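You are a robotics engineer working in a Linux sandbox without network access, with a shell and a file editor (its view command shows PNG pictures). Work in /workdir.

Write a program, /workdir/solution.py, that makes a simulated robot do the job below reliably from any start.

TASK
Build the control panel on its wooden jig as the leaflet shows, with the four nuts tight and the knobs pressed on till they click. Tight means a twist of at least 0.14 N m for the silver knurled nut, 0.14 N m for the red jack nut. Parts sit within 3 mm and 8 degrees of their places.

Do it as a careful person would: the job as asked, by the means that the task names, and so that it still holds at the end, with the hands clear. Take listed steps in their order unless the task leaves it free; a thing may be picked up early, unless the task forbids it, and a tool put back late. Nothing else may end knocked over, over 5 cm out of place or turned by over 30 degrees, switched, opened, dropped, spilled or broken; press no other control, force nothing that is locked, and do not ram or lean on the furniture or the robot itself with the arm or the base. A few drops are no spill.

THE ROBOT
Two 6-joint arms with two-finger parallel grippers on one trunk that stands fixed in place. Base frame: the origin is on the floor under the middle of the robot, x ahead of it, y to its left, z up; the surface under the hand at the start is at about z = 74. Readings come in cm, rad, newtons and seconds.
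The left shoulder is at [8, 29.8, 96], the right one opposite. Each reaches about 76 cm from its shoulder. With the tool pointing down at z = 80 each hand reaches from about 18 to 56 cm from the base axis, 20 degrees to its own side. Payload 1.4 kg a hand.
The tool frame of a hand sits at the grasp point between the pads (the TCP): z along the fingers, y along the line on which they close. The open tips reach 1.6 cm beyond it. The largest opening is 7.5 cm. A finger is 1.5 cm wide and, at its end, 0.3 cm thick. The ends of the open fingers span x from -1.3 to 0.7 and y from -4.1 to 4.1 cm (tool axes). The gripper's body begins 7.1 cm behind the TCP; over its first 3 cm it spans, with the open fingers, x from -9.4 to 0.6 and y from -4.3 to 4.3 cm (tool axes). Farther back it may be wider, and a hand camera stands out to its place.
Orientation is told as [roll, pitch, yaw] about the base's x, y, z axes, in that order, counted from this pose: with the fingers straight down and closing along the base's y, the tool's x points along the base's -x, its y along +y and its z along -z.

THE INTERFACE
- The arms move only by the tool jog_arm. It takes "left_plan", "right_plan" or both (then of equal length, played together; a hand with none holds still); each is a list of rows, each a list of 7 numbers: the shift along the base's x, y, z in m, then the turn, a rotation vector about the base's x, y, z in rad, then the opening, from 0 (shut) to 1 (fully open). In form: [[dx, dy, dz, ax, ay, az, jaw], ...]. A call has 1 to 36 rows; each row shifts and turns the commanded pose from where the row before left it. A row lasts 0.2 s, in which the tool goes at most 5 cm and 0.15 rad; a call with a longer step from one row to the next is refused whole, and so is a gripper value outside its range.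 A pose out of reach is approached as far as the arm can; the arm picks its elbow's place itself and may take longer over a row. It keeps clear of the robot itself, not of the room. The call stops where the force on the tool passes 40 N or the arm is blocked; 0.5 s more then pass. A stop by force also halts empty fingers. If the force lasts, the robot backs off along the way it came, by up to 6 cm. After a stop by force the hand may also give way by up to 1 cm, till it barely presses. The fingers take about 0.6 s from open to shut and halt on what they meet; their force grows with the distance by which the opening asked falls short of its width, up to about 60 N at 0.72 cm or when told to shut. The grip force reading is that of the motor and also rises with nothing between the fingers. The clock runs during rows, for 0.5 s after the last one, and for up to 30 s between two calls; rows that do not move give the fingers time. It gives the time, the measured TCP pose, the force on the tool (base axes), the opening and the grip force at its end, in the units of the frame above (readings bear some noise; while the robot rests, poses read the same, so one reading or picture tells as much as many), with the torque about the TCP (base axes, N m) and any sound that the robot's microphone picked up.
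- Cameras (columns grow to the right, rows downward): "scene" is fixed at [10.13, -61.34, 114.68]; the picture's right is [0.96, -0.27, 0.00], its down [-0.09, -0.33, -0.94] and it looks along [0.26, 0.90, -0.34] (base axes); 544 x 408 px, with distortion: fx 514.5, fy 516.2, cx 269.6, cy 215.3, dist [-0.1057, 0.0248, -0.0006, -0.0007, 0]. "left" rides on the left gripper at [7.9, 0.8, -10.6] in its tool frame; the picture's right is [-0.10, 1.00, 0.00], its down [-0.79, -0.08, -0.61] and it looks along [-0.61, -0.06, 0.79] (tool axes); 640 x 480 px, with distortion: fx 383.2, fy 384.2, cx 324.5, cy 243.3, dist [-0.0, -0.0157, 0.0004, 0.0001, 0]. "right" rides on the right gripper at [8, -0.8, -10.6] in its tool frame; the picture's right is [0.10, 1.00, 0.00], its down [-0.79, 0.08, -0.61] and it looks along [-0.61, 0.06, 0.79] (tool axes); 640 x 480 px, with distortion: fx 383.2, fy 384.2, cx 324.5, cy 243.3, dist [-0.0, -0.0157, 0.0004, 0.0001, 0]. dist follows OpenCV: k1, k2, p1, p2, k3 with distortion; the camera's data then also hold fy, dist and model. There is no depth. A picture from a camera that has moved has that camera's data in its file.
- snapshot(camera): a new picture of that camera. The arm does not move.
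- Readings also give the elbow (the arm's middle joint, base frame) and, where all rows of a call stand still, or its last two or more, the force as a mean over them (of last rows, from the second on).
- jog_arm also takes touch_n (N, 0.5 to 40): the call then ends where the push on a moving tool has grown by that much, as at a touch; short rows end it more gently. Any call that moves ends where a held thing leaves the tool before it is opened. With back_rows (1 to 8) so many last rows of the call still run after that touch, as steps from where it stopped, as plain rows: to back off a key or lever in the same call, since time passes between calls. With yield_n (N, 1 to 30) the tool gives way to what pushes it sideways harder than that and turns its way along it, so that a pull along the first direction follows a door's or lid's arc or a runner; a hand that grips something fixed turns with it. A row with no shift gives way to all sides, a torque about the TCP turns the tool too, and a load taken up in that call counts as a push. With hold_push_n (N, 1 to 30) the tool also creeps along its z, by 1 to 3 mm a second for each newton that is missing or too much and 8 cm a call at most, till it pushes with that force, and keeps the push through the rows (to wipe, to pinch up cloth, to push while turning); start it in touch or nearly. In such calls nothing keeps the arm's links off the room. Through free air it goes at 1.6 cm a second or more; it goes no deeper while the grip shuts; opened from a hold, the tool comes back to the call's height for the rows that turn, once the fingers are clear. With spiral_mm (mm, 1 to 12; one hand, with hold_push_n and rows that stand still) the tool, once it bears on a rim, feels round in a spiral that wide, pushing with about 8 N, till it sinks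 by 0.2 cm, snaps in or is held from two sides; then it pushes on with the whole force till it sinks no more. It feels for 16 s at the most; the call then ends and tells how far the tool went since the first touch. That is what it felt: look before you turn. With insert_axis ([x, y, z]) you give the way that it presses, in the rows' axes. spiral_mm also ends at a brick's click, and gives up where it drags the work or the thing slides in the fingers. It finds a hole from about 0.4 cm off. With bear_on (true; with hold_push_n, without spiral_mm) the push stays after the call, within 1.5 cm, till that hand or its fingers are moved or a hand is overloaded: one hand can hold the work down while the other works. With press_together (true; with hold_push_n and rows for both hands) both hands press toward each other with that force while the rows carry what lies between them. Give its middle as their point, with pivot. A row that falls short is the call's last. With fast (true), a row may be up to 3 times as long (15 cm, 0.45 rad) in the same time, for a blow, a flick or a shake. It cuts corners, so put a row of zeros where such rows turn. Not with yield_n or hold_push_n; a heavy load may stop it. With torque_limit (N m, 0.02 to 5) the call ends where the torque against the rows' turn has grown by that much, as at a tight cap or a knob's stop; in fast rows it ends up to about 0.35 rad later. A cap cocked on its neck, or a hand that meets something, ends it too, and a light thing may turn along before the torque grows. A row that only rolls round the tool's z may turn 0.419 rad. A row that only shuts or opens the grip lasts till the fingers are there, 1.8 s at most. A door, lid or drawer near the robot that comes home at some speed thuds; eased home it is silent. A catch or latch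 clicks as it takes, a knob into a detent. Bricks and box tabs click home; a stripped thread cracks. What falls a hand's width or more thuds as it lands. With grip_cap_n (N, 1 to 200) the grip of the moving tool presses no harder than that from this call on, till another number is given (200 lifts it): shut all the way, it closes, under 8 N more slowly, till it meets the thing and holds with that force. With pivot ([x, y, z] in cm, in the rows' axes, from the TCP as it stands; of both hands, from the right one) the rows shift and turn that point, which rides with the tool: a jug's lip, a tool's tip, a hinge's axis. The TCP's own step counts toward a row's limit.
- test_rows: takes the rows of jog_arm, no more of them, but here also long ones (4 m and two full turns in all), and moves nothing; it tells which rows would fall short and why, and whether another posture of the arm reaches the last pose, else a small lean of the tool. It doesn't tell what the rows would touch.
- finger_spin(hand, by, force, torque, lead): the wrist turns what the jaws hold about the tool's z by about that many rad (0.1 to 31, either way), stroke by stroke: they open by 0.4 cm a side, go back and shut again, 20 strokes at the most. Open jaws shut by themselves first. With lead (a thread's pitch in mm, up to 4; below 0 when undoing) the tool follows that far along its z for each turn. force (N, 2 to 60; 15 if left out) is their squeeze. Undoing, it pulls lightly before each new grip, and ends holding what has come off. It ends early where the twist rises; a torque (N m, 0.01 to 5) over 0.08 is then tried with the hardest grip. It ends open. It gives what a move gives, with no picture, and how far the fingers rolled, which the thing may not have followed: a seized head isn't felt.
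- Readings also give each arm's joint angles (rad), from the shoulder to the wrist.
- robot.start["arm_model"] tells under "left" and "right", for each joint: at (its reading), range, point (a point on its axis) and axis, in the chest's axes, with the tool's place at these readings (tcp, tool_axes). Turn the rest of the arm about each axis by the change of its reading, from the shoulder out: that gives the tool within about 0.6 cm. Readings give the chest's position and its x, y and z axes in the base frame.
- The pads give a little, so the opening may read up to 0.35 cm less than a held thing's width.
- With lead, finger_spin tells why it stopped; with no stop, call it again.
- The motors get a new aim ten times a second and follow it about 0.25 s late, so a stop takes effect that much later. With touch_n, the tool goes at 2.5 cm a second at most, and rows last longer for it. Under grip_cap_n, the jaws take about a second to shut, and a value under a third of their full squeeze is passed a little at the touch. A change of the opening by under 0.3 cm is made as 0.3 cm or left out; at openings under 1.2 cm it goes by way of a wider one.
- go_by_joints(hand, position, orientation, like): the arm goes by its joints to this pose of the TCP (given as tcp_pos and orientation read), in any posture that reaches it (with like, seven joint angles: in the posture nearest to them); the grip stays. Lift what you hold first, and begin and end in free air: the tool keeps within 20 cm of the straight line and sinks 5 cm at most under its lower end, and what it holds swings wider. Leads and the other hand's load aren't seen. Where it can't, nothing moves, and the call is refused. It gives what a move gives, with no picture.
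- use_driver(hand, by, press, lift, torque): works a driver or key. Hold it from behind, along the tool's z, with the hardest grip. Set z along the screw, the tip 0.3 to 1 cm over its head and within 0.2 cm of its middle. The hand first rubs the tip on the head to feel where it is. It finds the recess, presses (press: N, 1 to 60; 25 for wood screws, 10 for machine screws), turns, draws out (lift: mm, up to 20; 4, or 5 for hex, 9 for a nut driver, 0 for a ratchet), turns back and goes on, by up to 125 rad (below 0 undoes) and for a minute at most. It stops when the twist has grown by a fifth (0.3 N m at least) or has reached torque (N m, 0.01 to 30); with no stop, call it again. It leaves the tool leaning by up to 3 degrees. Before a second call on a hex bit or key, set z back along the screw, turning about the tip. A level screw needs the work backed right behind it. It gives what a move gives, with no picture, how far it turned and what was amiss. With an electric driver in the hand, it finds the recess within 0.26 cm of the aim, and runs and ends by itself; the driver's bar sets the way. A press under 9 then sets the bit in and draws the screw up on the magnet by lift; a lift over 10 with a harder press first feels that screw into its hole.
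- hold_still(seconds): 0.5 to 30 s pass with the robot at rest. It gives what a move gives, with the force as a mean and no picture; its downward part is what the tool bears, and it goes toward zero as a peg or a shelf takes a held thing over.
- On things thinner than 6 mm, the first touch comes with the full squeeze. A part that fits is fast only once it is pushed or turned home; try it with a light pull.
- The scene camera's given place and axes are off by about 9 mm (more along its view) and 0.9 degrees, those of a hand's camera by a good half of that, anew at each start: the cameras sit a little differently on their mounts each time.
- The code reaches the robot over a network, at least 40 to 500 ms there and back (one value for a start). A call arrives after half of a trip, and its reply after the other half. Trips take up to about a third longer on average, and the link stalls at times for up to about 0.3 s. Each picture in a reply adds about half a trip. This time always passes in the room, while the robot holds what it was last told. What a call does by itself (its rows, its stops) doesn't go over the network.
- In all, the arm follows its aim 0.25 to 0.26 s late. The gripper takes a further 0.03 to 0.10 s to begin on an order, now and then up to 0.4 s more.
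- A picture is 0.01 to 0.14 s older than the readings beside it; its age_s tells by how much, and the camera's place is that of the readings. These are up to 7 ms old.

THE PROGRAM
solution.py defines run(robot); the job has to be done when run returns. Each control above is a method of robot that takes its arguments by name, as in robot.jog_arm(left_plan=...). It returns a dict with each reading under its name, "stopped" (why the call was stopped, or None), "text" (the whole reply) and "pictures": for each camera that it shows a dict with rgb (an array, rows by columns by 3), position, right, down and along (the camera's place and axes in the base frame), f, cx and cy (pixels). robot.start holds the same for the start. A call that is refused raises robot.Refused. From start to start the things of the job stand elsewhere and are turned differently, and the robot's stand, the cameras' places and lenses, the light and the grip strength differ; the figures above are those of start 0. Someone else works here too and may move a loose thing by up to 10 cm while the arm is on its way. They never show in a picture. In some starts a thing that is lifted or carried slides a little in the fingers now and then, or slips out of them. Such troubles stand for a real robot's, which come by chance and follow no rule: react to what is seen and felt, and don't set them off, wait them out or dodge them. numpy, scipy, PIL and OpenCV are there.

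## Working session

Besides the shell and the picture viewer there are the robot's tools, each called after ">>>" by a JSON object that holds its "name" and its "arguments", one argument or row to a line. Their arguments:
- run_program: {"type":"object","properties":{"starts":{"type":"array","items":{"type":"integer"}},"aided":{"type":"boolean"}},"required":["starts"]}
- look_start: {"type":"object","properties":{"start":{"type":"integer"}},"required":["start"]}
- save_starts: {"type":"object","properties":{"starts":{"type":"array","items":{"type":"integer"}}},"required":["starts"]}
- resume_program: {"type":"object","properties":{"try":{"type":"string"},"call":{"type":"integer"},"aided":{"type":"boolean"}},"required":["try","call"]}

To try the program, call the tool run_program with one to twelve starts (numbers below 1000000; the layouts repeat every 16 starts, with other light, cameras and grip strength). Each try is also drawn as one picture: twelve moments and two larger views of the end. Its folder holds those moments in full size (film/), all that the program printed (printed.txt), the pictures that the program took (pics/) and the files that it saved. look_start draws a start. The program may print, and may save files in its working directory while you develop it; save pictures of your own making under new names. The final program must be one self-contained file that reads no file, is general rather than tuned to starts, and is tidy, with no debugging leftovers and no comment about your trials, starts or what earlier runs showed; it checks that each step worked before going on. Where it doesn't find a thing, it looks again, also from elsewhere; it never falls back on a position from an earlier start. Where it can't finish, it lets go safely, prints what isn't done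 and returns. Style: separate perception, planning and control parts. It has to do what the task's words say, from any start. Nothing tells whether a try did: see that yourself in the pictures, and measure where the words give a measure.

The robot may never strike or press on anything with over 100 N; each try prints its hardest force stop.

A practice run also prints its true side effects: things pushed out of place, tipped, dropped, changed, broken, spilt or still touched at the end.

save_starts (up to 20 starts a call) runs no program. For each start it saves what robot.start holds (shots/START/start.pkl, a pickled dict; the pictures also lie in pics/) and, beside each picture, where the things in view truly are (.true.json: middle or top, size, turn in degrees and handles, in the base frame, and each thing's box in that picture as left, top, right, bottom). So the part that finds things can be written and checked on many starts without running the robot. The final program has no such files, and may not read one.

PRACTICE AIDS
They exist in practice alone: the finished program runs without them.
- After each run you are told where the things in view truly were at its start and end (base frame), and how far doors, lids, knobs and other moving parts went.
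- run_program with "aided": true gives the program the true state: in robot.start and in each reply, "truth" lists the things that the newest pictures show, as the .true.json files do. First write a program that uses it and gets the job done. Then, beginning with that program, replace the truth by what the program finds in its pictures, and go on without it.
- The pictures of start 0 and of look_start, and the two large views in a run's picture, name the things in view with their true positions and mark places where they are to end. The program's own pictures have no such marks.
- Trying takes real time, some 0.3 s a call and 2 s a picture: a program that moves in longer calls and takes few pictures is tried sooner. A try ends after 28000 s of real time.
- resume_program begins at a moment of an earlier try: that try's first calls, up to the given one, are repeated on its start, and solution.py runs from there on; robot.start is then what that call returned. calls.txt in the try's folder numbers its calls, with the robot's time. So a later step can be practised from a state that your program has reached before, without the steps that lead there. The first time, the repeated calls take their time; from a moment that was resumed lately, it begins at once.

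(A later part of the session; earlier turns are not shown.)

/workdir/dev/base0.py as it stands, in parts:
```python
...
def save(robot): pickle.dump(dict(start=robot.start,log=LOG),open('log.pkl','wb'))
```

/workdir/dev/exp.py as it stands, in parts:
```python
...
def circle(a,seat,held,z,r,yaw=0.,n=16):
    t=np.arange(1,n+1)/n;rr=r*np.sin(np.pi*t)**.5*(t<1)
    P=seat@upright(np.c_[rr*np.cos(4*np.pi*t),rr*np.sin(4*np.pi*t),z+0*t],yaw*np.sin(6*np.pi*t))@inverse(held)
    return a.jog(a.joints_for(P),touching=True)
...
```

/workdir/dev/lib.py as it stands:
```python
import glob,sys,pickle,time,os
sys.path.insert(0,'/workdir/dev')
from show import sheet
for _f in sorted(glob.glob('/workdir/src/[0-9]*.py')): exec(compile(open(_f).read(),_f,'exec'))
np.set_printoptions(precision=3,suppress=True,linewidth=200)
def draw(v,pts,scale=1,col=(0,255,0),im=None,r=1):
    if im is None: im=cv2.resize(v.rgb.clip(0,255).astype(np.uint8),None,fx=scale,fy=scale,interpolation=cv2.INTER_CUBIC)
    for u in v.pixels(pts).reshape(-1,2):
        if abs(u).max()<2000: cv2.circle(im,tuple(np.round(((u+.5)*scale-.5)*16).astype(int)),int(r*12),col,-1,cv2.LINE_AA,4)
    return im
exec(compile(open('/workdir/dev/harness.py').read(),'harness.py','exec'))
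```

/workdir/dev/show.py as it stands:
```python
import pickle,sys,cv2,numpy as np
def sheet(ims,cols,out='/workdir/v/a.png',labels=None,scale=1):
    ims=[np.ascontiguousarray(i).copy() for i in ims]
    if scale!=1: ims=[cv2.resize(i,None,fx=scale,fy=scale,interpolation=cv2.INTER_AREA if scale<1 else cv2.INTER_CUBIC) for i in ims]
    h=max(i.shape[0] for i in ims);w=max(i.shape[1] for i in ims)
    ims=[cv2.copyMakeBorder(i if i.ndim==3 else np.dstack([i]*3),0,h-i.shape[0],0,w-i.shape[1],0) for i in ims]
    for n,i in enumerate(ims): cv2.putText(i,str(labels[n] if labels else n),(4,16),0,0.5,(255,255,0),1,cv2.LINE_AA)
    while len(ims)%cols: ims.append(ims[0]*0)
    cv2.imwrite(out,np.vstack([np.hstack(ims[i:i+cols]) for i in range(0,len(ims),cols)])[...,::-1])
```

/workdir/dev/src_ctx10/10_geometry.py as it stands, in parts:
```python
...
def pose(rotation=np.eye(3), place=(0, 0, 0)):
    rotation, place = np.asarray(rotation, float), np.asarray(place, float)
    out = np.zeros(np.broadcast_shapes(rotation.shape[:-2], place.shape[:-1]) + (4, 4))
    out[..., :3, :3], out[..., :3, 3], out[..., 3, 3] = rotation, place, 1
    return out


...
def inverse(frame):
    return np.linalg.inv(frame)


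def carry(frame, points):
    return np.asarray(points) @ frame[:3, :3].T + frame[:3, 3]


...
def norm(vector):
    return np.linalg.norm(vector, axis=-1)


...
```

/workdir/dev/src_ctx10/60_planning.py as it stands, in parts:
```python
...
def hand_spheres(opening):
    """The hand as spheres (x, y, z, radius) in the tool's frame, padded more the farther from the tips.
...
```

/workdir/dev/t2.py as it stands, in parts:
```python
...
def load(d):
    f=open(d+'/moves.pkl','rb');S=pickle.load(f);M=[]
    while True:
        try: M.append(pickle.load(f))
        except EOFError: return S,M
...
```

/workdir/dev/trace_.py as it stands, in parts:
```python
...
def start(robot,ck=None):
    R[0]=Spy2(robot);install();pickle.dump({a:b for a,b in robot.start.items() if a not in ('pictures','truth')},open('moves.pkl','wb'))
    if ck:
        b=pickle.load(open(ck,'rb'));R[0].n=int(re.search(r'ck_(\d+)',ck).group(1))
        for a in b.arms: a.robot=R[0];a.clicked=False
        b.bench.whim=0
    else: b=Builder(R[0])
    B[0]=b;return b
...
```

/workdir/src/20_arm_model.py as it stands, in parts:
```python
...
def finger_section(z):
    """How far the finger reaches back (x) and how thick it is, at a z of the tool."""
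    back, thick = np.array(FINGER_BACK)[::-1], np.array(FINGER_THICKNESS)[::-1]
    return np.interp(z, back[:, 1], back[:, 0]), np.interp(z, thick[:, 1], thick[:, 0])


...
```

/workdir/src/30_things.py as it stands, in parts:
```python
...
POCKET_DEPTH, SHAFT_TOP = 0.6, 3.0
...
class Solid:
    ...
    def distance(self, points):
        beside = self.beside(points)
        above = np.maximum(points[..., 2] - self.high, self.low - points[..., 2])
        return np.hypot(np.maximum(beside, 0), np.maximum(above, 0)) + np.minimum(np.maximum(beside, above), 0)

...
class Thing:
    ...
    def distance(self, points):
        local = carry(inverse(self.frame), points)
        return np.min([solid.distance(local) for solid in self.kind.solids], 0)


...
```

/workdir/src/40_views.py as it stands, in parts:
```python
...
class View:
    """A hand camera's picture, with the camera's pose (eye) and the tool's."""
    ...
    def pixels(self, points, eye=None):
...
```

```bash
cd /workdir && cat src/60_planning.py; sed -n 1,200p src/70_arm.py
```

```text
# ======================================================================================
# Planning: room, ways and viewpoints
# ======================================================================================

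LEAFLET_FOOT, LEAFLET_LEAN = 18.5, 0.49
NEIGHBOURS = Kind("neighbouring work", (Solid(0, TABLE, 0.6, (9.5, 10), (0.5, -36.3)),
                                        Solid(0, TABLE, 8.0, (25, 10), (0, 44))))
SHELF = Kind("robot's shelf", (Solid(0, 79.5, 86.0, (16.5, 60)),))
CLUTTER = Kind("whatever may have fallen on the jig", (Solid(2.0, TABLE, 4.5, tuple(JIG_HALF - 1)),))
TRAVEL_HEIGHT, TALLEST = 1.8, 10.5
YAWS = np.radians(np.arange(-180, 180, 10))


def outline(low, high, spacing):
    """Points round a rectangle, its corners among them."""
    xs, ys = (np.linspace(a, b, 2 + int((b - a) / spacing)) for a, b in zip(low, high))
    return [(x, y) for x, y in product(xs, ys) if x in (xs[0], xs[-1]) or y in (ys[0], ys[-1])]


def hand_spheres(opening):
    """The hand as spheres (x, y, z, radius) in the tool's frame, padded more the farther from the tips.

    They lie so close that a potentiometer's shaft can't pass between them.
    """
    spheres = [(8.6, 0, -11.6, 3.2), (-4.4, 0, -16.6, 5.5)]
    spheres += [(x, y, -7.1, 0.6) for x, y in outline((-9.4, -4.3), (0.6, 4.3), 1.1) + [(-7.5, 0), (-5, 0)]]
    spheres += [(x, y, -10.1, 0.6) for x, y in outline((-9.4, -4.3), (0.6, 4.3), 3.0)]
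    for z in (1.6, 1.15, 0.6, 0.0, -0.7, -1.5, -2.3, -3.2, -4.1, -5.0, -6.0):
        back, thick = finger_section(z)
        spheres += [(x, side * (opening / 2 + y), z, 0.04 * (TIP - z)) for side in (1, -1)
                    for x, y in outline((back, 0), (FINGER_FRONT, thick), 0.9 + 0.07 * (TIP - z))]
    return np.array(spheres)


# What the robot keeps clear of itself, at the pose that it reads: camera, body and the open hand's outline.
GUARDED = np.array([(8.0, 0, -10.7), (-4.4, 0, -8.5)]
                   + [(-9.5, y, z) for y in (-5.7, 5.7) for z in (-4.5, -7, -10)]
                   + [(x, y * side, z) for side in (1, -1) for end in ((4.0, TIP), (4.3, -11))
                      for y, z in np.linspace((6.2, -5.2), end, 8) for x in (FINGER_FRONT, finger_section(z)[0])])


def guard_room(linkage, q):
    """How far the hand is from where the robot would stop it: at its shelf, or at its own upper arm."""
    tools, places = linkage.forward(q)
    points = GUARDED @ np.swapaxes(tools[:, :3, :3], 1, 2) + tools[:, None, :3, 3]
    to_shelf = SHELF.solids[0].distance(points)
    lumps, upper_arm = points[:, :2] - places[:, None, 0], (places[:, 1] - places[:, 0])[:, None]
    part = np.clip((lumps * upper_arm).sum(-1, keepdims=True) / UPPER_ARM ** 2, 0, 1)
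    to_arm = norm(lumps - part * upper_arm) - [8.4, 13.8]
    return np.min([to_shelf.min(1), to_shelf[:, 0] - 3.2, to_arm.min(1)], 0)


def thing_spheres(kind, held):
    """A held thing's outline as spheres in the tool's frame."""
    points = FIXED_EDGES[kind].points[::3]
    return np.c_[carry(held, points), np.zeros(len(points))]


class Bench:
    """What is known to be on the table."""

    def __init__(self):
        self.jig, self.rest = Thing(JIG), Thing(REST)
        self.fixed = [self.jig, self.rest, Thing(NEIGHBOURS)]
        self.shelf = Thing(SHELF)
        self.loose, self.fitted, self.unseen = [], [], []
        self.surveyed = False
        self.whim, self.chance = 0.0, np.random.default_rng(0)

    def varied(self, costs):
        """Costs with some chance in them, so that a new attempt differs from the one before."""
        return costs + self.whim * self.chance.random(np.shape(costs))

    def things(self, but=()):
        return [thing for thing in self.fixed + self.loose + self.fitted if thing not in but]

    def missing(self):
        """The kinds of the parts that aren't accounted for, one entry a part."""
        return list((Counter(KIT) - Counter(thing.kind for thing in self.loose + self.fitted)).elements())

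    def forget(self):
        self.loose, self.unseen, self.surveyed = [], [Thing(CLUTTER)], False

    def room(self, tools, spheres, but=(), enough=1.2):
        """For each tool pose, the least gap between the spheres and anything else; below 0 if they meet."""
        points = spheres[:, :3] @ np.swapaxes(tools[:, :3, :3], 1, 2) + tools[:, None, :3, 3]
        radii, height = np.broadcast_to(spheres[:, 3], points.shape[:2]), points[..., 2] - TABLE
        gaps = (LEAFLET_FOOT - points[..., 0]) * np.cos(LEAFLET_LEAN) + height * np.sin(LEAFLET_LEAN)
        gaps = np.minimum(gaps, self.shelf.distance(points)) - radii
        gaps[height - radii < -0.06] = -1
        low = height - radii < TALLEST + enough
        points, radii, low_gaps = points[low], radii[low], gaps[low]
        for thing in self.things(but) + self.unseen:
            near = np.abs(points[:, 1] - thing.place[1]) < thing.kind.extent + radii + enough
            near[near] = np.abs(points[near, 0] - thing.place[0]) < thing.kind.extent + radii[near] + enough
            low_gaps[near] = np.minimum(low_gaps[near], thing.distance(points[near]) - radii[near])
        gaps[low] = low_gaps
        return np.minimum(gaps.min(1), enough)


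def raised(tool, spheres, height):
    """Tool poses, lifted if need be till the spheres are above the height."""
    lowest = (tool[..., 2, :3] @ spheres[:, :3].T - spheres[:, 3]).min(-1) + tool[..., 2, 3]
    return pose(place=np.maximum(height - lowest, 0)[..., None] * UP) @ tool


def eased(linkage, start, end, step=3.8):
    """Joint rows from start to end that begin and finish gently."""
    for count in range(1, 200):
        part = np.linspace(0, 1, count + 1)
        way = start + (end - start) * (part - 0.12 * np.sin(2 * np.pi * part))[:, None]
        poses = linkage.forward(way)[0]
        steps = untwist(inverse(poses[:-1]) @ poses[1:])
        if norm(steps[:, :3]).max() < min(step, 0.8 * count) and norm(steps[:, 3:]).max() < 0.135:
            return way[1:]


def free_room(bench, arm, q, spheres, but=()):
    """The room at each of these joint readings; below 0 also where the arm can't or won't go there."""
    room = np.minimum(guard_room(arm.linkage, q) + 0.3, bench.room(arm.calibration.forward(q)[0], spheres, but))
    return np.where(((q > JOINT_LOW) & (q < JOINT_HIGH)).all(1), room, -1)


def way_corners(arm, goal, spheres, height, detour):
    """Joint readings above both ends of a way; a detour also leads so far toward the middle of the table."""
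    tops, bends = [raised(tool, spheres, height) for tool in (arm.tool, goal)], TRAVEL_BEND
    if detour:
        tops[1:1] = [shift(x=np.clip(-4 - top[0, 3], -detour, detour)) @ top for top in tops]
        bends = np.array([LEAST_BEND, TRAVEL_BEND, TRAVEL_BEND, LEAST_BEND])
    low, high = arm.calibration.limits
    return arm.calibration.backward(np.array(tops), 0.0, bends).clip(low + 0.03, high - 0.03)


def plan_way(bench, arm, goal, spheres, but=()):
    """Joint rows up, across and down to the goal, as low as leaves room; None if there is no way."""
    ends = np.array([arm.q, arm.joints_for(goal[None])[0]])
    need = np.minimum(0.6, free_room(bench, arm, ends, spheres, but) - 0.1)
    for detour, higher in product((0, 3, 6), (0, 1.2, 2.4, 3.4, 5, 8)):
        corners = way_corners(arm, goal, spheres, TRAVEL_HEIGHT + higher, detour)
        across = np.vstack([np.linspace(a, b, 2 + int(25 * np.abs(b - a).max())) for a, b in pairwise(corners)])
        gone = np.abs(across[:, None] - ends).max(-1)
        if (free_room(bench, arm, across, spheres, but) > np.minimum(0.6, (need + gone).min(1))).all():
            *legs, last_leg = pairwise([ends[0], *corners, ends[1]])
            legs = [(a, b) for a, b in legs if np.abs(b - a).max() > 0.003] + [last_leg]
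            return np.vstack([eased(arm.linkage, a, b) for a, b in legs])
    return None


def behind_shelf(bench, eyes, place):
    """For each place of the camera, whether the robot's shelf hides this place from it."""
    sight = place + np.linspace(0, 1, 20)[:, None] * (eyes[..., None, :] - place)
    return bench.shelf.distance(sight).min(-1) < 0.4


def viewpoints(bench, arm, target, distance):
    """Tool poses from which the camera has the target clear of the fingers, and what speaks against each."""
    yaws, tilts = (grid.ravel() for grid in np.meshgrid(YAWS, np.radians(np.arange(-10, 36, 5))))
    axes = hand_turn(yaws, tilts)
    eyes = target - distance * axes @ [-0.39, 0, 0.92]
    tools = pose(axes, eyes - axes @ arm.linkage.mount[:3, 3])
    q = arm.calibration.backward(tools)
    good = (arm.calibration.slack(q) > 0.05) & (tools[:, 2, 3] > TRAVEL_HEIGHT + 2)
    good[good] = free_room(bench, arm, q[good], hand_spheres(FULL_OPENING)) > 1.0
    costs = 2 * tilts + 0.25 * np.abs(q[:, 5]) + np.abs(q[:, 4] - np.pi / 2)
    for nearer, weight in ((0, 3), (0.8, 1.5), (3, 0.4), (5.5, 0.4)):
        costs[good] += weight * behind_shelf(bench, eyes[good], target - [nearer, 0, 0])
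    return tools[good], costs[good]


# ======================================================================================
# Control: one arm
# ======================================================================================

MOST_LAG = 0.03


class Mishap(Exception):
    """Something went otherwise than planned; the step may be tried again."""


class Dropped(Mishap):
    """The thing in the hand has slipped out."""


class OutOfReach(Mishap):
    """The arm has stopped short of its goal by itself."""


class Arm:
    """Moves one hand to true poses over the jig and takes its pictures."""

    def __init__(self, robot, side, state):
        self.robot, self.side, self.state = robot, side, state
        self.linkage = Linkage(side, state["chest position"])
        self.calibration = Calibration(self.linkage)
        self.jaw = FULL_OPENING
        self.play = np.zeros(3)
        self.drift = np.zeros(3)
        self.aim, self.lag = self.told, np.zeros(6)
        self.clicked = False

    def reading(self, name):
        return self.state[f"{self.side}_{name}"]

    @property
    def told(self):
        """The tool's pose as the robot tells it."""
        axes = Rotation.from_euler("xyz", self.reading("orientation")).as_matrix() @ np.diag([-1.0, 1, -1])
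        return pose(axes, self.reading("tcp_pos"))

    @property
    def q(self):
        return self.linkage.backward(self.told)

    @property
    def tool(self):
        return shift(*self.drift) @ self.calibration.forward(self.q, self.play)[0]

    @property
    def opening(self):
        return self.reading("opening")

    @property
    def force(self):
        return np.array(self.reading("contact_force"))

    def jog(self, joints, touching=False, **options):
        """Plays joint readings, one a row. Tells whether a limit that was asked for ended the move.

        The soft arm rests a little off its aim; that lag is allowed for.
        """
        before = self.q
        aims = self.linkage.forward(np.clip(np.atleast_2d(joints) + self.lag, JOINT_LOW + 0.003, JOINT_HIGH - 0.003))[0]
        aims = np.concatenate([in_steps(a, b, 4.5, 0.145) for a, b in zip([self.aim, *aims], aims)])
        stopped = False
        for first in range(0, len(aims), 36):
            stopped = stopped or self.send(aims[first:first + 36], **options)
        if not stopped and not touching:
            self.learn_lag(np.abs(self.q - before).max())
        return stopped

    def learn_lag(self, moved):
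        """At rest in free air. A gap too wide for a lag means that the robot's aim is another one than thought."""
        wanted, (low, high) = self.linkage.backward(self.aim), self.calibration.limits
        gap = untwist(inverse(self.told) @ self.aim)
        if ((wanted < low + 0.01) | (wanted > high - 0.01)).any():
            return
        if norm(gap[:3]) > 0.6 or norm(gap[3:]) > 0.03:
            self.aim, self.lag = self.told, np.zeros(6)
        else:
            self.lag += np.clip(moved / 0.3, 0.4, 0.8) * (np.clip(wanted - self.q, -MOST_LAG, MOST_LAG) - self.lag)

    def send(self, aims, **options):
        before, poses = self.q, np.concatenate([self.aim[None], aims])
        swings = Rotation.from_matrix(poses[1:, :3, :3] @ np.swapaxes(poses[:-1, :3, :3], 1, 2)).as_rotvec()
        rows = np.c_[np.diff(poses[:, :3, 3], axis=0) / 100, swings, np.full(len(aims), self.jaw / FULL_OPENING)]
        rows[np.abs(rows) < 1e-9] = 0
        try:
            reply = self.robot.jog_arm(**{f"{self.side}_plan": rows.tolist()}, **options)
        except self.robot.Refused as refusal:
            raise Mishap(f"the robot refused a move: {refusal}") from refusal
        self.state.clear()
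        self.state.update(reply)
        self.play = np.clip(self.play + (self.q - before)[Calibration.LOOSE_JOINTS] / 0.002, -1, 1)
        self.clicked |= any(line.startswith("heard") and ("snap" in line or "click" in line)
                            for line in reply["text"].splitlines())
        stopped, fell_short = reply["stopped"], "out of reach" in reply["text"]
        self.aim, self.lag = (self.told, np.zeros(6)) if stopped or fell_short else (aims[-1], self.lag)
        if stopped and "asked" not in stopped:
            raise (Dropped if "left the tool" in stopped else Mishap)(stopped)
        if fell_short and not is_at(self.aim, aims[-1], 1.0):
            raise OutOfReach(f"the {self.side} arm can't get where it should")
        return bool(stopped)

    def joints_for(self, tools):
        """Readings at which the tool has these poses, one after the other."""
        tools = shift(*-self.drift) @ tools
        way = np.diff(self.calibration.backward(tools, self.play), axis=0, prepend=self.q[None])
        play, plays = self.play, []
        for step in way[:, Calibration.LOOSE_JOINTS]:
            play = np.clip(play + step / 0.002, -1, 1)
            plays.append(play)
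        return self.calibration.backward(tools, np.array(plays))

    def move(self, target, step=2.0, **options):
        """Goes straight to the target, so many cm a row."""
        return self.jog(self.joints_for(in_steps(self.tool, target, step, 0.1)), **options)

    def settle(self, target, tolerance=0.05, tries=3):
        for _ in range(tries):
            if norm(self.tool[:3, 3] - target[:3, 3]) < tolerance:
                break
            self.move(target)

    def come_down(self, target, way_out, depth=0.0):
        """Ends a move at the target or so far below it, the last bit so gently that the tips may meet something."""
        near = shift(*0.6 * way_out / way_out[2]) @ target
        self.move(near, step=1.2)
        self.settle(near, 0.08, 2)
        self.move(shift(z=-depth) @ target, step=0.3, touching=True)

    def swing_to(self, joints):
        return self.jog(eased(self.linkage, self.q, joints))

    def set_jaw(self, opening, **options):
        self.jaw = opening
        self.send(self.aim[None], **options)

    def grip(self, width, force):
        """Shuts the fingers. Tells whether they hold something of this width; they may be slow to get there."""
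        for _ in range(2):
            self.set_jaw(0, grip_cap_n=force)
            if abs(self.opening - width + 0.15) < 0.4:
                return True
        return False

    def shoot(self):
        return self.robot.snapshot(camera=self.side)["pictures"][self.side]

    def snapshot(self):
        view = View(self.shoot())
        view.tool = self.tool
        view.eye = view.tool @ self.calibration.mount
        view.mask_fingers(self.calibration.mount, self.opening)
        return view

    def look(self, covers=()):
        """Takes a picture, and corrects the arm's calibration if the jig is in it."""
        view, known = self.snapshot(), len(self.calibration.sightings)
        covariance = track_jig(view, 1.0 if known < 6 else 0.3, covers, known < 6) if known else None
        if covariance is None and known < 6:
            covariance = find_jig(view)
        view.on_jig = covariance is not None
        if view.on_jig:
            self.calibration.learn(self.q, self.play, view.eye, covariance)
            self.drift = np.zeros(3)
            expected = self.tool
            gain = 0.05 ** 2 * inverse(0.05 ** 2 * np.eye(3) + covariance[:3, :3])
            self.drift = expected[:3, :3] @ gain @ (inverse(expected) @ view.tool)[:3, 3]
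        return view
```

```bash
cd /workdir && cat > dev/t16.py <<'EOF'
import sys; sys.path.insert(0,'/workdir/dev')
from lib import *
import pickle,glob
import trace_ as T
d='/workdir/runs/058_start527/'
f=open(d+'moves.pkl','rb');pickle.load(f);M=[]
try:
    while 1: M.append(pickle.load(f))
except EOFError: pass
import copyreg
b=pickle.load(open(d+'ck_223.pkl','rb'))
arm=[a for a in b.arms if a.side=='left'][0]
for n,side,rows,opt,x,stopped,_ in M:
    if 176<=n<=189:
        arm.state.update(x);t=arm.tool
        S=hand_spheres(arm.opening);P=carry(t,S[:,:3])
        pots=[th for th in b.bench.fitted]
        D=np.min([th.distance(P)-S[:,3] for th in pots],0);k=D.argmin()
        print(n,len(rows),np.round(rows[:,:3].sum(0)*100,2),'tcp',np.round(t[:3,3],2),'F',x['left_contact_force'],'M',x['left_wrist_torque'],'room',round(D[k],2),np.round(S[k],1),bool(stopped))
print(np.round(t,2))
for th in b.bench.fitted: print(th.kind.name,th.place,np.round(carry(inverse(t),th.place+[0,0,SHAFT_TOP]),2))
print(SHAFT_TOP)
EOF
python dev/t16.py; sed -n '/^VOLUME/,/^KIT/p' src/30_things.py | head -40; ls runs/058_start527/film runs/058_start527/pics | tail -22
```

```text
176 3 [-0.24 -0.1  -0.76] tcp [-14.3    6.81  -0.06] F [0.9, 0.7, 3.7] M [0.04, -0.03, 0.02] room 2.54 [-9.4 -3.2 -7.1  0.6] False
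177 1 [0. 0. 0.] tcp [-14.51   6.77  -0.08] F [-1.3, 0.5, 2.5] M [0.0, -0.03, -0.04] room 2.58 [-9.4 -3.2 -7.1  0.6] False
178 5 [1.87 0.81 4.58] tcp [-12.39   7.45   4.19] F [-0.2, -0.3, -1.9] M [-0.05, -0.04, 0.04] room 3.95 [-9.4 -3.2 -7.1  0.6] False
180 6 [ 2.78 -7.63 -2.06] tcp [-9.51 -0.06  2.66] F [-0.5, 0.5, 6.1] M [0.07, -0.84, -0.01] room 1.16 [-9.4  2.1 -7.1  0.6] False
182 2 [-0.09  0.01 -1.78] tcp [-9.81  0.17  2.12] F [1.6, 1.4, 29.0] M [-0.12, -3.15, 0.06] room 0.41 [-9.4 -2.2 -7.1  0.6] False
183 1 [ 0.22 -0.24 -1.34] tcp [-9.67  0.03  2.74] F [3.3, -0.1, 16.7] M [0.0, -1.81, -0.07] room 0.98 [-9.4 -2.2 -7.1  0.6] True
184 1 [0.01 0.01 0.71] tcp [-9.61  0.01  2.84] F [2.7, -1.7, 6.7] M [0.02, -0.89, -0.11] room 1.15 [-9.4 -2.2 -7.1  0.6] False
185 4 [ 0.05 -0.06 -0.67] tcp [-9.62  0.04  2.61] F [-0.7, 1.9, 13.3] M [-0.27, -1.51, 0.06] room 1.04 [-9.4 -2.2 -7.1  0.6] False
187 2 [-0.02 -0.06 -1.57] tcp [-9.9   0.19  2.12] F [2.6, 1.6, 30.9] M [-0.46, -3.43, 0.26] room 0.32 [-9.4 -2.2 -7.1  0.6] False
188 1 [ 0.32 -0.28 -1.34] tcp [-9.76  0.06  2.69] F [3.3, -0.2, 16.5] M [-0.08, -1.79, -0.03] room 0.96 [-9.4 -2.2 -7.1  0.6] True
189 1 [0.01 0.01 0.77] tcp [-9.71  0.02  2.79] F [2.6, -0.7, 4.8] M [0.02, -0.7, -0.03] room 1.12 [-9.4  2.1 -7.1  0.6] False
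[[-0.88 -0.   -0.48 -9.71]
 [-0.    1.    0.    0.02]
 [ 0.48  0.   -0.88  2.79]
 [ 0.    0.    0.    1.  ]]
volume potentiometer [ 0.896  6.6   -0.6  ] [-9.5   6.56 -4.75]
volume potentiometer [ 0.896  2.2   -0.6  ] [-9.5   2.16 -4.75]
tone potentiometer [ 0.896 -2.2   -0.6  ] [-9.49 -2.24 -4.76]
jack socket [ 0.896 -6.6   -0.6  ] [-9.48 -6.64 -4.76]
3.0
VOLUME = Kind("volume potentiometer", **POT)
TONE = Kind("tone potentiometer", **POT)
JACK = Kind("jack socket", (Solid(0.99, 0, 1.4), Solid(0.465, 1.4, 2.1)) + TAB,
            ((0.99, 0.1), (0.99, 1.4), (0.465, 1.4), (0.465, 2.1), (0.272, 2.1)), 0.99, 2.1, True)
SILVER_NUT = Kind("silver nut", (Solid(0.85, 0, 0.8),), ((0.85, 0), (0.85, 0.8), (0.467, 0.8)), 0.85, 0.8)
RED_NUT = Kind("red nut", (Solid(1.05, 0, 0.8),), ((1.05, 0), (1.05, 0.8), (0.463, 0.8)), 1.05, 0.8)
KNOB = Kind("knob", (Solid(1.34, 0, 0.2), Solid(0.96, 0.45, 1.8)), ((1.346, 0), (0.711, 1.89)), 0.96, 1.9)
PLATE_HOLES = np.array([[0.0, y, 0.0] for y in (6.6, 2.2, -2.2, -6.6)])
PLATE_THICKNESS = 0.2
PLATE = Kind("plate", (Solid(1.78, -PLATE_THICKNESS, 0, (0, 7.1), (0, -0.31), 0.0423),), radius=1.9)
JIG = Kind("jig", (Solid(JIG_CORNER, TABLE, 0, tuple(JIG_HALF - JIG_CORNER)),))
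REST = Kind("plate rest", tuple(Solid(0, TABLE, TABLE + 1.0, (2.4, 0.4), (-11.2, y)) for y in (4.5, -4.5))
            + (Solid(0, TABLE, TABLE + 0.4, (0.8, 5.6), (-11.2, 0)),))
KIT = {VOLUME: 2, TONE: 1, JACK: 1, PLATE: 1, SILVER_NUT: 3, RED_NUT: 1, KNOB: 3}
250_left.json
250_left.png
255_left.json
255_left.png
260_left.json
260_left.png
265_left.json
265_left.png
271_left.json
271_left.png
276_left.json
276_left.png
281_left.json
281_left.png
286_left.json
286_left.png
291_left.json
291_left.png
297_left.json
297_left.png
302_left.json
302_left.png
```

```bash
cd /workdir && python - <<'EOF'
from PIL import Image
im=Image.open('start0/pics/000_scene.png');print(im.size)
im.resize((1088,816),Image.LANCZOS).save('/tmp/sc.png')
EOF
ls runs/058_start527/film | head -20; sed -n 1,60p dev/lib.py
```

```text
(544, 408)
00_0s.png
01_19s.png
02_53s.png
03_78s.png
04_106s.png
05_143s.png
06_171s.png
07_227s.png
08_272s.png
09_320s.png
10_396s.png
11_452s.png
import glob,sys,pickle,time,os
sys.path.insert(0,'/workdir/dev')
from show import sheet
for _f in sorted(glob.glob('/workdir/src/[0-9]*.py')): exec(compile(open(_f).read(),_f,'exec'))
np.set_printoptions(precision=3,suppress=True,linewidth=200)
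def draw(v,pts,scale=1,col=(0,255,0),im=None,r=1):
    if im is None: im=cv2.resize(v.rgb.clip(0,255).astype(np.uint8),None,fx=scale,fy=scale,interpolation=cv2.INTER_CUBIC)
    for u in v.pixels(pts).reshape(-1,2):
        if abs(u).max()<2000: cv2.circle(im,tuple(np.round(((u+.5)*scale-.5)*16).astype(int)),int(r*12),col,-1,cv2.LINE_AA,4)
    return im
exec(compile(open('/workdir/dev/harness.py').read(),'harness.py','exec'))
```

View /tmp/sc.png

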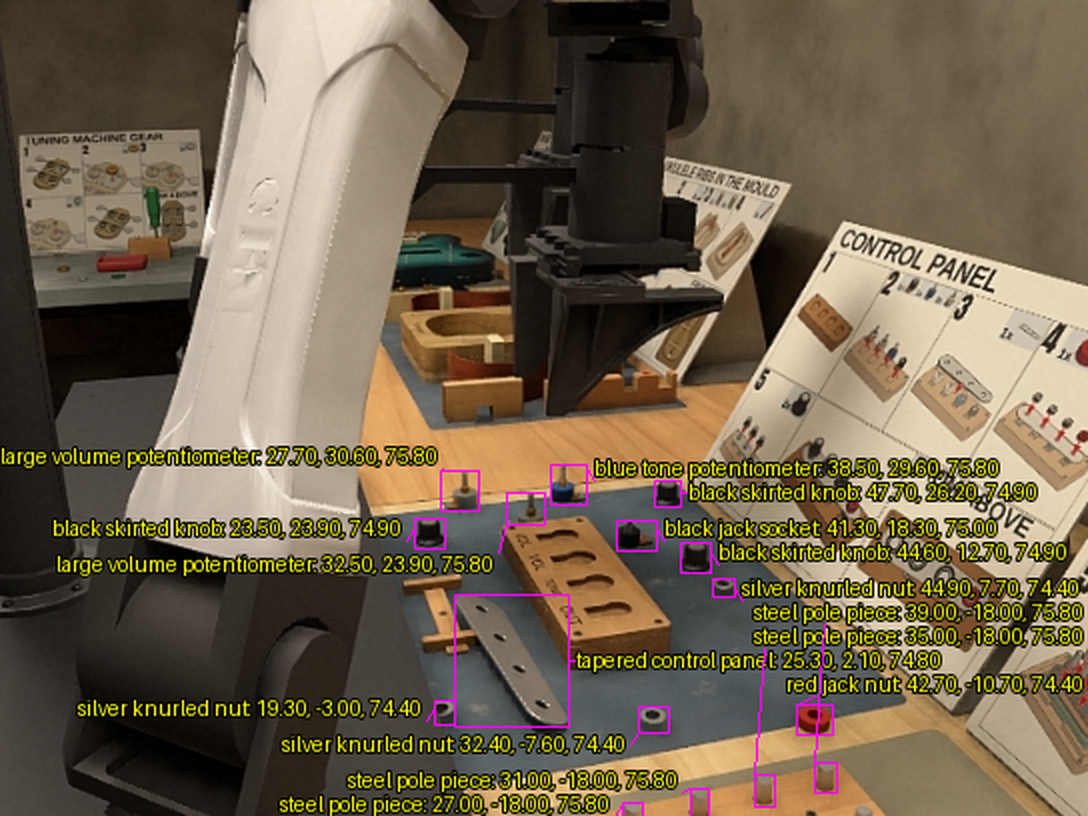

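```bash
cd /workdir && cat > dev/t17.py <<'EOF'
import sys; sys.path.insert(0,'/workdir/dev')
from lib import *
import json
from PIL import Image
from scipy.spatial.transform import Rotation as Ro
import scipy.optimize as so
st=pickle.load(open(sorted(glob.glob('/workdir/shots/*/start.pkl'))[0] if not os.path.exists('/workdir/shots/0/start.pkl') else '/workdir/shots/0/start.pkl','rb'))
P=st['pictures']['scene'];print({k:v for k,v in P.items() if k!='rgb'})
Rm=np.array([P['right'],P['down'],P['along']]);pos=np.array(P['position'])
K=np.array([[P['f'],0,P['cx']],[0,P.get('fy',P['f']),P['cy']],[0,0,1]]);D=np.array(P['dist'])
tool=pose(Ro.from_euler('xyz',st['right_orientation']).as_matrix()@np.diag([-1.,1,-1]),st['right_tcp_pos'])
def px(p): return cv2.projectPoints(((carry(tool,np.array(p,float))-pos)@Rm.T),np.zeros(3),np.zeros(3),K,D)[0].reshape(-1,2)
x0,y0,S=245,100,7
im=np.array(P['rgb'])[y0:y0+120,x0:x0+135].astype(float);im=(255*(im/255)**.55).astype(np.uint8)
im=cv2.resize(im,None,fx=S,fy=S,interpolation=cv2.INTER_CUBIC)
def dot(p,c,r=2):
    for u in px(p): cv2.circle(im,tuple(int(v) for v in (u+.5-[x0,y0])*S),r,c,-1)
zs=np.linspace(1.6,-7.1,20);bk,th=finger_section(zs)
dot(np.c_[bk,-3.75+0*zs,zs],(0,255,0));dot(np.c_[0.6+0*zs,-3.75+0*zs,zs],(0,255,0))
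dot([(x,-3.75,z) for x in range(-10,2) for z in (-7,-6,-5,-4)],(255,0,0),1)
Image.fromarray(im).save('/tmp/sc.png')
EOF
python dev/t17.py
```

```text
{'position': array([ 10.13, -61.34, 114.68]), 'right': array([ 0.962, -0.274,  0.   ]), 'down': array([-0.093, -0.327, -0.941]), 'along': array([ 0.257,  0.905, -0.34 ]), 'f': 514.5, 'cx': 269.6, 'cy': 215.3, 'fy': 516.2, 'dist': array([-0.106,  0.025, -0.001, -0.001,  0.   ]), 'model': 'radial', 'age_s': 0.091}
```

View /tmp/sc.png

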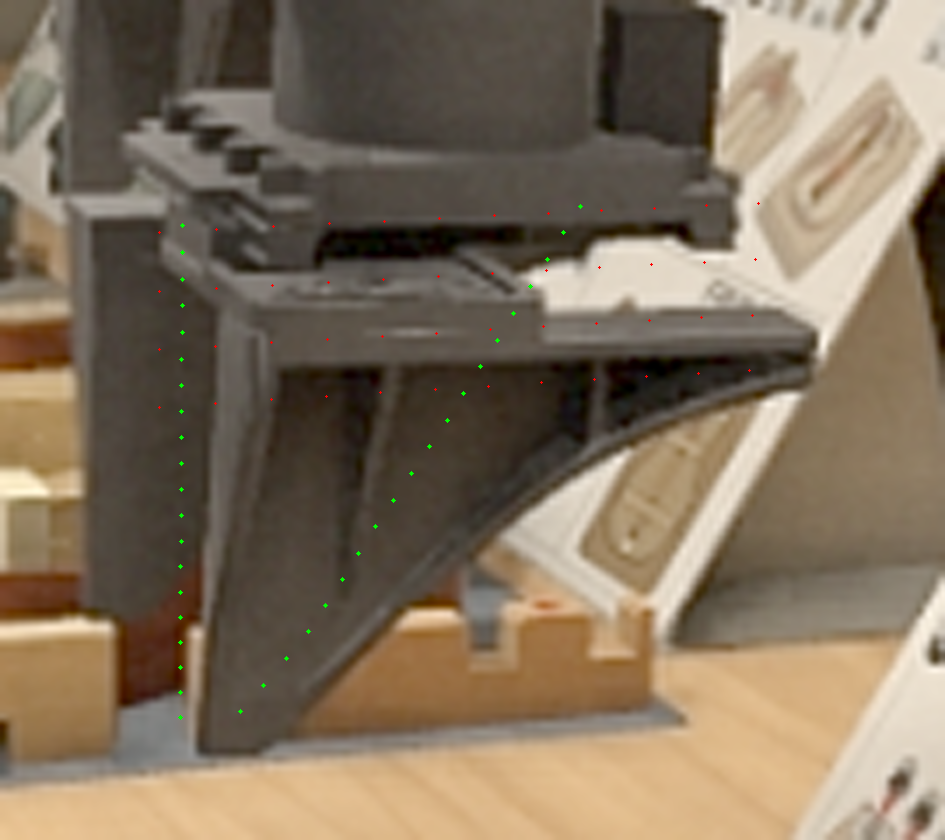

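```bash
cd /workdir && grep -n "FINGER_BACK\|finger_section\|FINGER_THICKNESS" src/*.py; sed -n '/def mask_fingers/,/^    def /p' src/40_views.py; cat dev/t10.py; ls dev/*.py | tr '\n' ' ' | cut -c1-1500
```

```text
src/20_arm_model.py:14:FINGER_BACK = [(-0.516, 1.6), (-1.753, 0.236), (-2.889, -1.5), (-4.286, -3.5), (-6.6, -7.1)]  # x, z
src/20_arm_model.py:15:FINGER_THICKNESS = [(0.265, 1.6), (0.743, -1.108), (1.192, -2.2), (1.731, -3.5), (3.4, -7.1)]  # y, z
src/20_arm_model.py:18:def finger_section(z):
src/20_arm_model.py:20:    back, thick = np.array(FINGER_BACK)[::-1], np.array(FINGER_THICKNESS)[::-1]
src/40_views.py:78:        back, thick = finger_section(heights)
src/40_views.py:172:    back, thick = FINGER_BACK[:4], FINGER_THICKNESS[:4]
src/60_planning.py:29:        back, thick = finger_section(z)
src/60_planning.py:39:                      for y, z in np.linspace((6.2, -5.2), end, 8) for x in (FINGER_FRONT, finger_section(z)[0])])
src/65_grips.py:40:    corner = np.maximum((FINGER_FRONT - x) * np.sin(tilts), (FINGER_BACK[0][0] - x) * np.sin(tilts))
src/65_grips.py:68:        corner = FINGER_FRONT if tilt > 0 else FINGER_BACK[0][0]
src/65_grips.py:74:    return Grips(np.array([grips]), np.array(costs), 3.6, 4.4 - FINGER_THICKNESS[0][0], depths=(0.15, 0.35))
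src/65_grips.py:97:    within = (x > finger_section(z)[0] - 0.15) & (x < FINGER_FRONT + 0.15) & (z < TIP + 0.15)
    def mask_fingers(self, mount, opening):
        self.free[:] = 1
        self.free[375:] = 0
        heights = np.array([1.6, 0.24, -1.1, -2.2, -3.5, -7.1])
        back, thick = finger_section(heights)
        for side in (1, -1):
            corners = np.array([[(x, side * (opening / 2 + y), z) for x in (b, FINGER_FRONT) for y in (0, t)]
                                for z, b, t in zip(heights, back, thick)])
            pixels = np.round(self.pixels(corners, mount)).astype(np.int32)
            for k in range(len(heights) - 1):
                cv2.fillConvexPoly(self.free, cv2.convexHull(pixels[k:k + 2].reshape(-1, 2)), 0)
        self.free = cv2.erode(self.free, np.ones((7, 7), np.uint8))

    def project(self, edges, eye):
import sys,pickle,numpy as np,re,glob,time
sys.path.insert(0,'/workdir/dev')
from lib import *
import lib, trace_
from trace_ import pl,f2
print(len(hand_spheres(4)))
seen={}
for d in sorted(glob.glob('/workdir/runs/04[0-7]_start*'))+sorted(glob.glob('/workdir/runs/03[5-9]_start*')):
    n=int(d.split('start')[1])
    if len(sys.argv)>1 and str(n%16) not in sys.argv[1:]: continue
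    try: m=re.search(r'\[(\d+)\] STEP 4',open(d+'/log.txt').read())
    except Exception: continue
    if not m or seen.get(n%16,0)>=(3 if len(sys.argv)>1 else 1): continue
    try:
        b=pickle.load(open(f'{d}/ck_{m[1]}.pkl','rb'));b.bench.whim=0;b.bench.unseen=[]
        plate=[t for t in b.bench.loose if t.kind is PLATE][0]
    except Exception as e: continue
    seen[n%16]=seen.get(n%16,0)+1
    out=[];t0=time.time()
    for i in range(3):
        p=plan_plate(b.bench,b.arms,plate,PLATE_SEAT,[b.bench.jig])
        if not p: out.append('NONE');break
        put=p.goal@p.grip
        out.append(('final ' if p.final else 'relay ')+pl(p,plate)+('' if p.final else ' to'+f2(p.goal[:2,3],1)))
        if p.final: break
        plate.frame=p.goal
    print(n%16,n,' | '.join(out),f'{time.time()-t0:.1f}s')
dev/base0.py dev/built_033.py dev/c1.py dev/c2.py dev/cal.py dev/core1.py dev/d1.py dev/d2.py dev/d3.py dev/d3b.py dev/d4.py dev/d5.py dev/d6.py dev/drops.py dev/e1.py dev/e2.py dev/e3.py dev/e4.py dev/e40.py dev/e41.py dev/e42.py dev/e43.py dev/e44.py dev/e45.py dev/e46.py dev/e47.py dev/e48.py dev/e49.py dev/e5.py dev/e50.py dev/e51.py dev/e52.py dev/e53.py dev/e54.py dev/e55.py dev/e56.py dev/e57.py dev/e6.py dev/e7.py dev/e8.py dev/e9.py dev/ed.py dev/exp.py dev/fake.py dev/fing1.py dev/fing2.py dev/g1.py dev/g2.py dev/g3.py dev/g4.py dev/g5.py dev/h1.py dev/harness.py dev/inject.py dev/inject2.py dev/jig1.py dev/jig2.py dev/jig3.py dev/kin2.py dev/kin3.py dev/lib.py dev/p1.py dev/p2.py dev/p3.py dev/p4.py dev/p5.py dev/part1.py dev/part2.py dev/plate1.py dev/r1.py dev/rep.py dev/s1.py dev/s2.py dev/s3.py dev/s4.py dev/s5.py dev/show.py dev/sol_ck.py dev/sol_dev.py dev/sol_holes.py dev/sol_inj.py dev/sol_try15.py dev/t1.py dev/t10.py dev/t11.py dev/t12.py dev/t13.py dev/t14.py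 dev/t15.py dev/t16.py dev/t17.py dev/t2.py dev/t3.py dev/t4.py dev/t5.py dev/t6.py dev/t7.py dev/t8.py dev/t9.py dev/trace_.py dev/unused.py 
```

```bash
cd /workdir && sed -n 160,200p src/40_views.py; cat > dev/t18.py <<'EOF'
import sys; sys.path.insert(0,'/workdir/dev')
from lib import *
from PIL import Image
from scipy.spatial.transform import Rotation as Ro
NEW=np.array([(-0.516,1.6),(-1.753,0.236),(-2.75,-1.1),(-3.7,-2.0),(-4.7,-2.8),(-6.1,-3.7),(-7.5,-4.4),(-9.6,-5.15)])
b=pickle.load(open('/workdir/runs/058_start528/ck_0.pkl','rb'))
ck=sorted(glob.glob('/workdir/runs/058_start528/ck_*.pkl'),key=lambda s:int(s.split('ck_')[1][:-4]))[3]
b=pickle.load(open(ck,'rb'));arm=b.arms[0]
import json
fs=sorted(glob.glob(f'/workdir/runs/058_start528/pics/*_{arm.side}.png'))
f=fs[3];J=json.load(open(f[:-4]+'.json'));J['rgb']=np.array(Image.open(f))[...,:3]
v=View(J);S=2
im=(255*(J['rgb']/255)**.5).astype(np.uint8)[200:];im=cv2.resize(im,None,fx=S,fy=S,interpolation=cv2.INTER_CUBIC)
def dot(p,c):
    for u in v.pixels(np.array(p,float),arm.calibration.mount): cv2.circle(im,tuple(int(a) for a in (u+.5-[0,200])*S),2,c,-1)
zs=np.linspace(1.6,-5.15,30)
for s in (1,-1):
    dot(np.c_[finger_section(zs)[0],s*3.75+0*zs,zs],(255,0,0))
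    dot(np.c_[np.interp(zs,NEW[::-1,1],NEW[::-1,0]),s*3.75+0*zs,zs],(0,255,0))
Image.fromarray(im).save('/tmp/sc.png')
EOF
python dev/t18.py
```

```text
    matched = (np.abs(misfit(values)) < 0.9) & (weights > 0.08)
    return Fit(frame_of(values[:count]), values[:count], inverse(inverse(total)[:count, :count]),
               np.concatenate([entry[1].groups for entry in found]), matched)


# ======================================================================================
# Perception: the fingers and the jig
# ======================================================================================

def finger_edges(opening):
    """The outline of both fingers as their own camera sees it, in the tool's frame."""
    pieces = []
    back, thick = FINGER_BACK[:4], FINGER_THICKNESS[:4]
    lines = [([(FINGER_FRONT, 0.05, TIP), (FINGER_FRONT, thick[0][0] - 0.05, TIP)], 8),
             ([(back[0][0], 0, TIP), (FINGER_FRONT - 0.05, 0, TIP)], 8)]
    for k in range(3):
        lines.append(([(x, 0, z) for x, z in (back[k + 1], back[k])], 12))
        lines.append(([(FINGER_FRONT, y, z) for y, z in thick[k:k + 2]], 16))
    for side in (1, -1):
        pieces += [((np.array(line) + [0, opening / 2 + 0.013, 0]) * [1, side, 1], count, side, side)
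                   for line, count in lines]
    return Edges.of(pieces)


def find_mount(view, nominal):
    """How the camera sits on the hand, from a picture of the open fingers."""
    edges = finger_edges(FULL_OPENING)
    information = spread([0.4] * 3, [0.006] * 3)
    view.eye = nominal
    pixels, normals = view.project(edges, nominal)
    image = cv2.GaussianBlur(np.log(view.rgb.max(2) + 20), (0, 0), 1.5)
    slides = np.stack(np.meshgrid(*[np.arange(-52, 53, 1.5)] * 2), -1).reshape(-1, 1, 2)
    near_tip = edges.points[:, 2] > 0.3
    for side in (1, -1):
        own = edges.groups == side
        outward = 4 * normals[own] * edges.looks[own, None]
        step = view.sample(image, pixels[own] + slides + outward) - view.sample(image, pixels[own] + slides - outward)
        pixels[own] += slides[(step.clip(-0.7, 0.7) @ (1 + 2 * near_tip[own])).argmax()]

    def misfit(six):
        return (view.pixels(edges.points, twist(six) @ nominal) - pixels)[near_tip].ravel() / 4
```

View /tmp/sc.png

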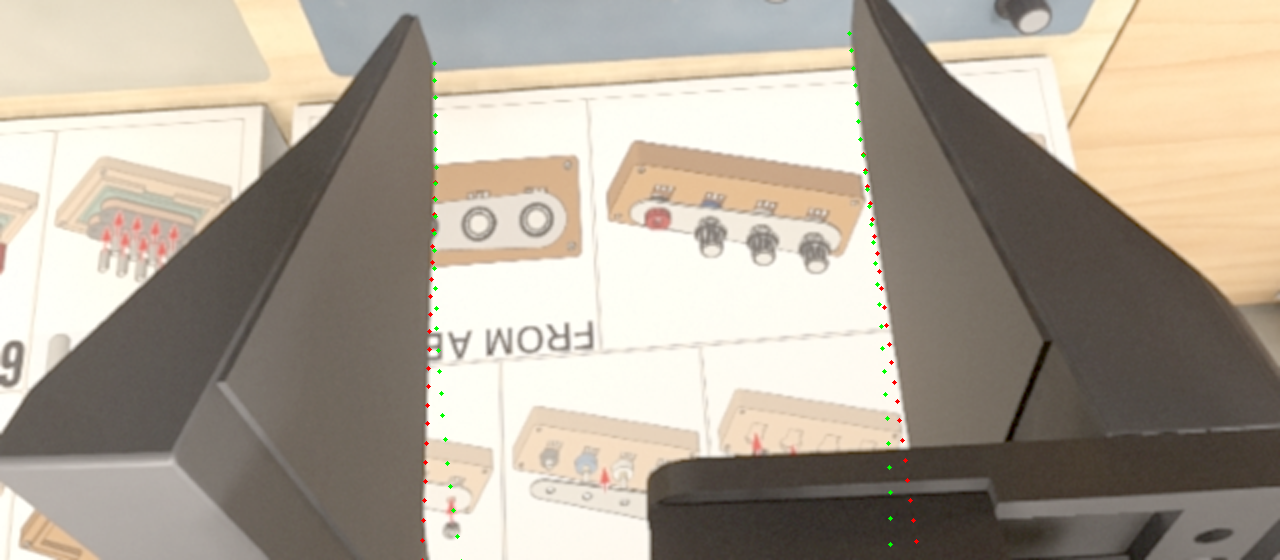

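```bash
cd /workdir && cat > dev/t19.py <<'EOF'
import pickle,glob,re,numpy as np,sys
from collections import Counter
hi=[];N=0
for d in sorted(glob.glob('/workdir/runs/05[08]_start*')+glob.glob('/workdir/runs/04[5-8]_start*')):
    try: L=open(d+'/log.txt').read();f=open(d+'/moves.pkl','rb');pickle.load(f)
    except Exception: continue
    steps=[(int(a),int(b)) for a,b in re.findall(r'\[(\d+)\] STEP (\d+)',L)]
    loads=set(int(a) for a in re.findall(r'\[(\d+)\]   (?:load|stroke)',L))
    try:
        while 1:
            n,side,rows,opt,x,stopped,_=pickle.load(f);N+=1
            F=np.linalg.norm(x[side+'_contact_force']);s=max([b for a,b in steps if a<n],default=0)
            if F>13 and n not in loads and '527' not in d: hi.append((d.split('/')[-1],n,s,round(F),len(rows)))
    except EOFError: pass
print(N,len(hi));print(Counter((h[2],h[3]//4*4) for h in hi));print([h for h in hi if h[3]>=17][:30])
EOF
python dev/t19.py
```

```text
16541 50
Counter({(4, 16): 17, (4, 12): 16, (4, 28): 6, (4, 32): 5, (4, 20): 3, (4, 24): 2, (3, 20): 1})
[('047_start447', 183, 4, 28, 2), ('047_start447', 240, 4, 17, 1), ('047_start447', 241, 4, 18, 1), ('047_start447', 289, 4, 18, 4), ('047_start447', 290, 4, 17, 1), ('047_start447', 291, 4, 17, 1), ('047_start447', 292, 4, 17, 1), ('047_start447', 340, 4, 19, 2), ('047_start447', 341, 4, 28, 1), ('047_start447', 342, 4, 33, 1), ('047_start447', 343, 4, 17, 4), ('047_start447', 397, 4, 17, 4), ('047_start447', 398, 4, 17, 1), ('047_start447', 399, 4, 17, 1), ('047_start447', 400, 4, 17, 1), ('047_start447', 498, 4, 17, 3), ('047_start447', 499, 4, 18, 1), ('047_start447', 1004, 4, 21, 4), ('047_start447', 1151, 4, 23, 1), ('047_start447', 1152, 4, 25, 1), ('047_start447', 1153, 4, 34, 5), ('047_start447', 1154, 4, 35, 1), ('047_start447',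 1160, 4, 18, 1), ('047_start447', 1161, 4, 20, 1), ('047_start447', 1162, 4, 29, 4), ('047_start447', 1163, 4, 34, 1), ('047_start447', 1164, 4, 34, 1), ('047_start447', 1165, 4, 30, 1), ('047_start447', 1166, 4, 27, 1), ('047_start447', 1167, 4, 30, 1)]
```

```bash
cd /workdir && sed -i 's/print(\[h for h in hi if h\[3\]>=17\]\[:30\])/print([h for h in hi if h[0]!="047_start447"])/' dev/t19.py && python dev/t19.py; sed -n '/^class Worker/,$p' src/80_skills.py
```

```text
16541 50
Counter({(4, 16): 17, (4, 12): 16, (4, 28): 6, (4, 32): 5, (4, 20): 3, (4, 24): 2, (3, 20): 1})
[('048_start464', 363, 3, 22, 4), ('048_start479', 188, 4, 15, 4)]
class Worker:
    """Both arms at the bench; one works while the other is parked."""

    def __init__(self, robot):
        state = dict(robot.start)
        self.arms = [Arm(robot, side, state) for side in ("left", "right")]
        self.bench = Bench()
        self.out = None

    @staticmethod
    def park_pose(arm):
        return pose(hand_turn(0), (27, -42 * arm.linkage.sense, 96))

    def park(self):
        arm = self.out
        if arm:
            self.go(arm, arm.calibration.stand @ self.park_pose(arm))
            self.out = None

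    def go(self, arm, goal, spheres=None, but=()):
        if self.out is not arm:
            self.park()
            self.out = arm
        spheres = hand_spheres(arm.jaw) if spheres is None else spheres
        way = plan_way(self.bench, arm, goal, spheres, but)
        if way is None:
            raise Mishap("the hand has no free way")
        arm.drift = np.zeros(3)
        return arm.jog(way)

    def look_from(self, arm, tool):
        """A picture from this pose, or from as near to it as the arm gets."""
        arm.jaw = FULL_OPENING
        with suppress(OutOfReach):
            self.go(arm, tool)
        return arm.look(self.bench.things())

    def find_jig_with(self, arm):
        """Learns how the camera sits on the hand, then looks for the jig."""
        def visit(x, y, tilt):
            place = (x, -y * arm.linkage.sense, 96) + 3 * self.bench.varied(np.zeros(3))
            arm.swing_to(arm.linkage.backward(pose(hand_turn(0, tilt), place)))

        arm.calibration, arm.jaw, shots = Calibration(arm.linkage), FULL_OPENING, []
        for spot in FINGER_LOOKS:
            visit(*spot)
            shots.append(arm.shoot())
        mount = find_mount(View(dict(shots[0], rgb=np.mean([shot["rgb"] for shot in shots], 0))), arm.linkage.mount)
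        arm.calibration.set_mount(mount.values, mount.information)
        for spot in JIG_LOOKS:
            if arm.look().on_jig:
                return
            visit(*spot)
        raise Mishap("the jig can't be found")

    def calibrate(self, arm):
        """Looks at the jig from postures that differ as much as they can."""
        self.find_jig_with(arm)
        self.out, self.bench.shelf.frame = arm, arm.calibration.stand
        visited = [arm.q]
        for distance in (26, 22, 19, 22, 19, 22, 19, 19):
            tools = np.vstack([viewpoints(self.bench, arm, np.array([0, y, 0]), distance)[0] for y in (-3, 3)])
            gaps = norm((arm.calibration.backward(tools)[:, None] - visited) * [1, 1, 1, 1, 1.5, 0.4])
            if len(tools):
                self.look_from(arm, tools[gaps.min(1).argmax()])
                visited.append(arm.q)
        if len(arm.calibration.sightings) < 5:
            raise Mishap("the jig was seen too seldom")

    def get_ready(self):
        for arm in self.arms:
            arm.swing_to(arm.linkage.backward(self.park_pose(arm)))
        self.out = None
        for arm in self.arms:
            self.park()
            self.calibrate(arm)

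    def best_viewpoint(self, target, distance, variety, shunned=()):
        """The arm and pose from which a place is best seen, not from the shunned eyes; farther off if need be."""
        best = np.inf, None, None
        for farther, arm in product((0, 3, 6), self.arms):
            if best[0] > farther / 3 + 1.0 + variety / 2 or not farther:
                tools, costs = viewpoints(self.bench, arm, target, distance + farther)
                costs += farther / 3 + 0.15 * (arm is not self.out) + variety * self.bench.chance.random(len(costs))
                sides = unit((tools @ arm.linkage.mount)[:, :3, 3] - target)
                costs += sum(1.2 * np.exp(-(norm(sides - unit(eye - target)) / 0.4) ** 2) for eye in shunned)
                best = min([best] + [(cost, arm, tool) for cost, tool in zip(costs, tools)], key=lambda one: one[0])
        return best[1:]

    def views_around(self, place, distances=(19, 19, 21)):
        """Pictures of a place, one after the other, each from another side."""
        eyes = []
        for distance in distances:
            arm, tool = self.best_viewpoint(place, distance, 0.4, eyes)
            if arm:
                view = self.look_from(arm, tool)
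                eyes.append(view.eye[:3, 3])
                yield view

    def look_over(self, targets, distance, variety=0.0):
        """Pictures of these places, taken with as few changes of arm as may be."""
        plans = [self.best_viewpoint(target, distance, variety) for target in targets]
        plans = sorted((plan for plan in plans if plan[0]), key=lambda plan: plan[0] is not self.out)
        return [self.look_from(arm, tool) for arm, tool in plans]
```

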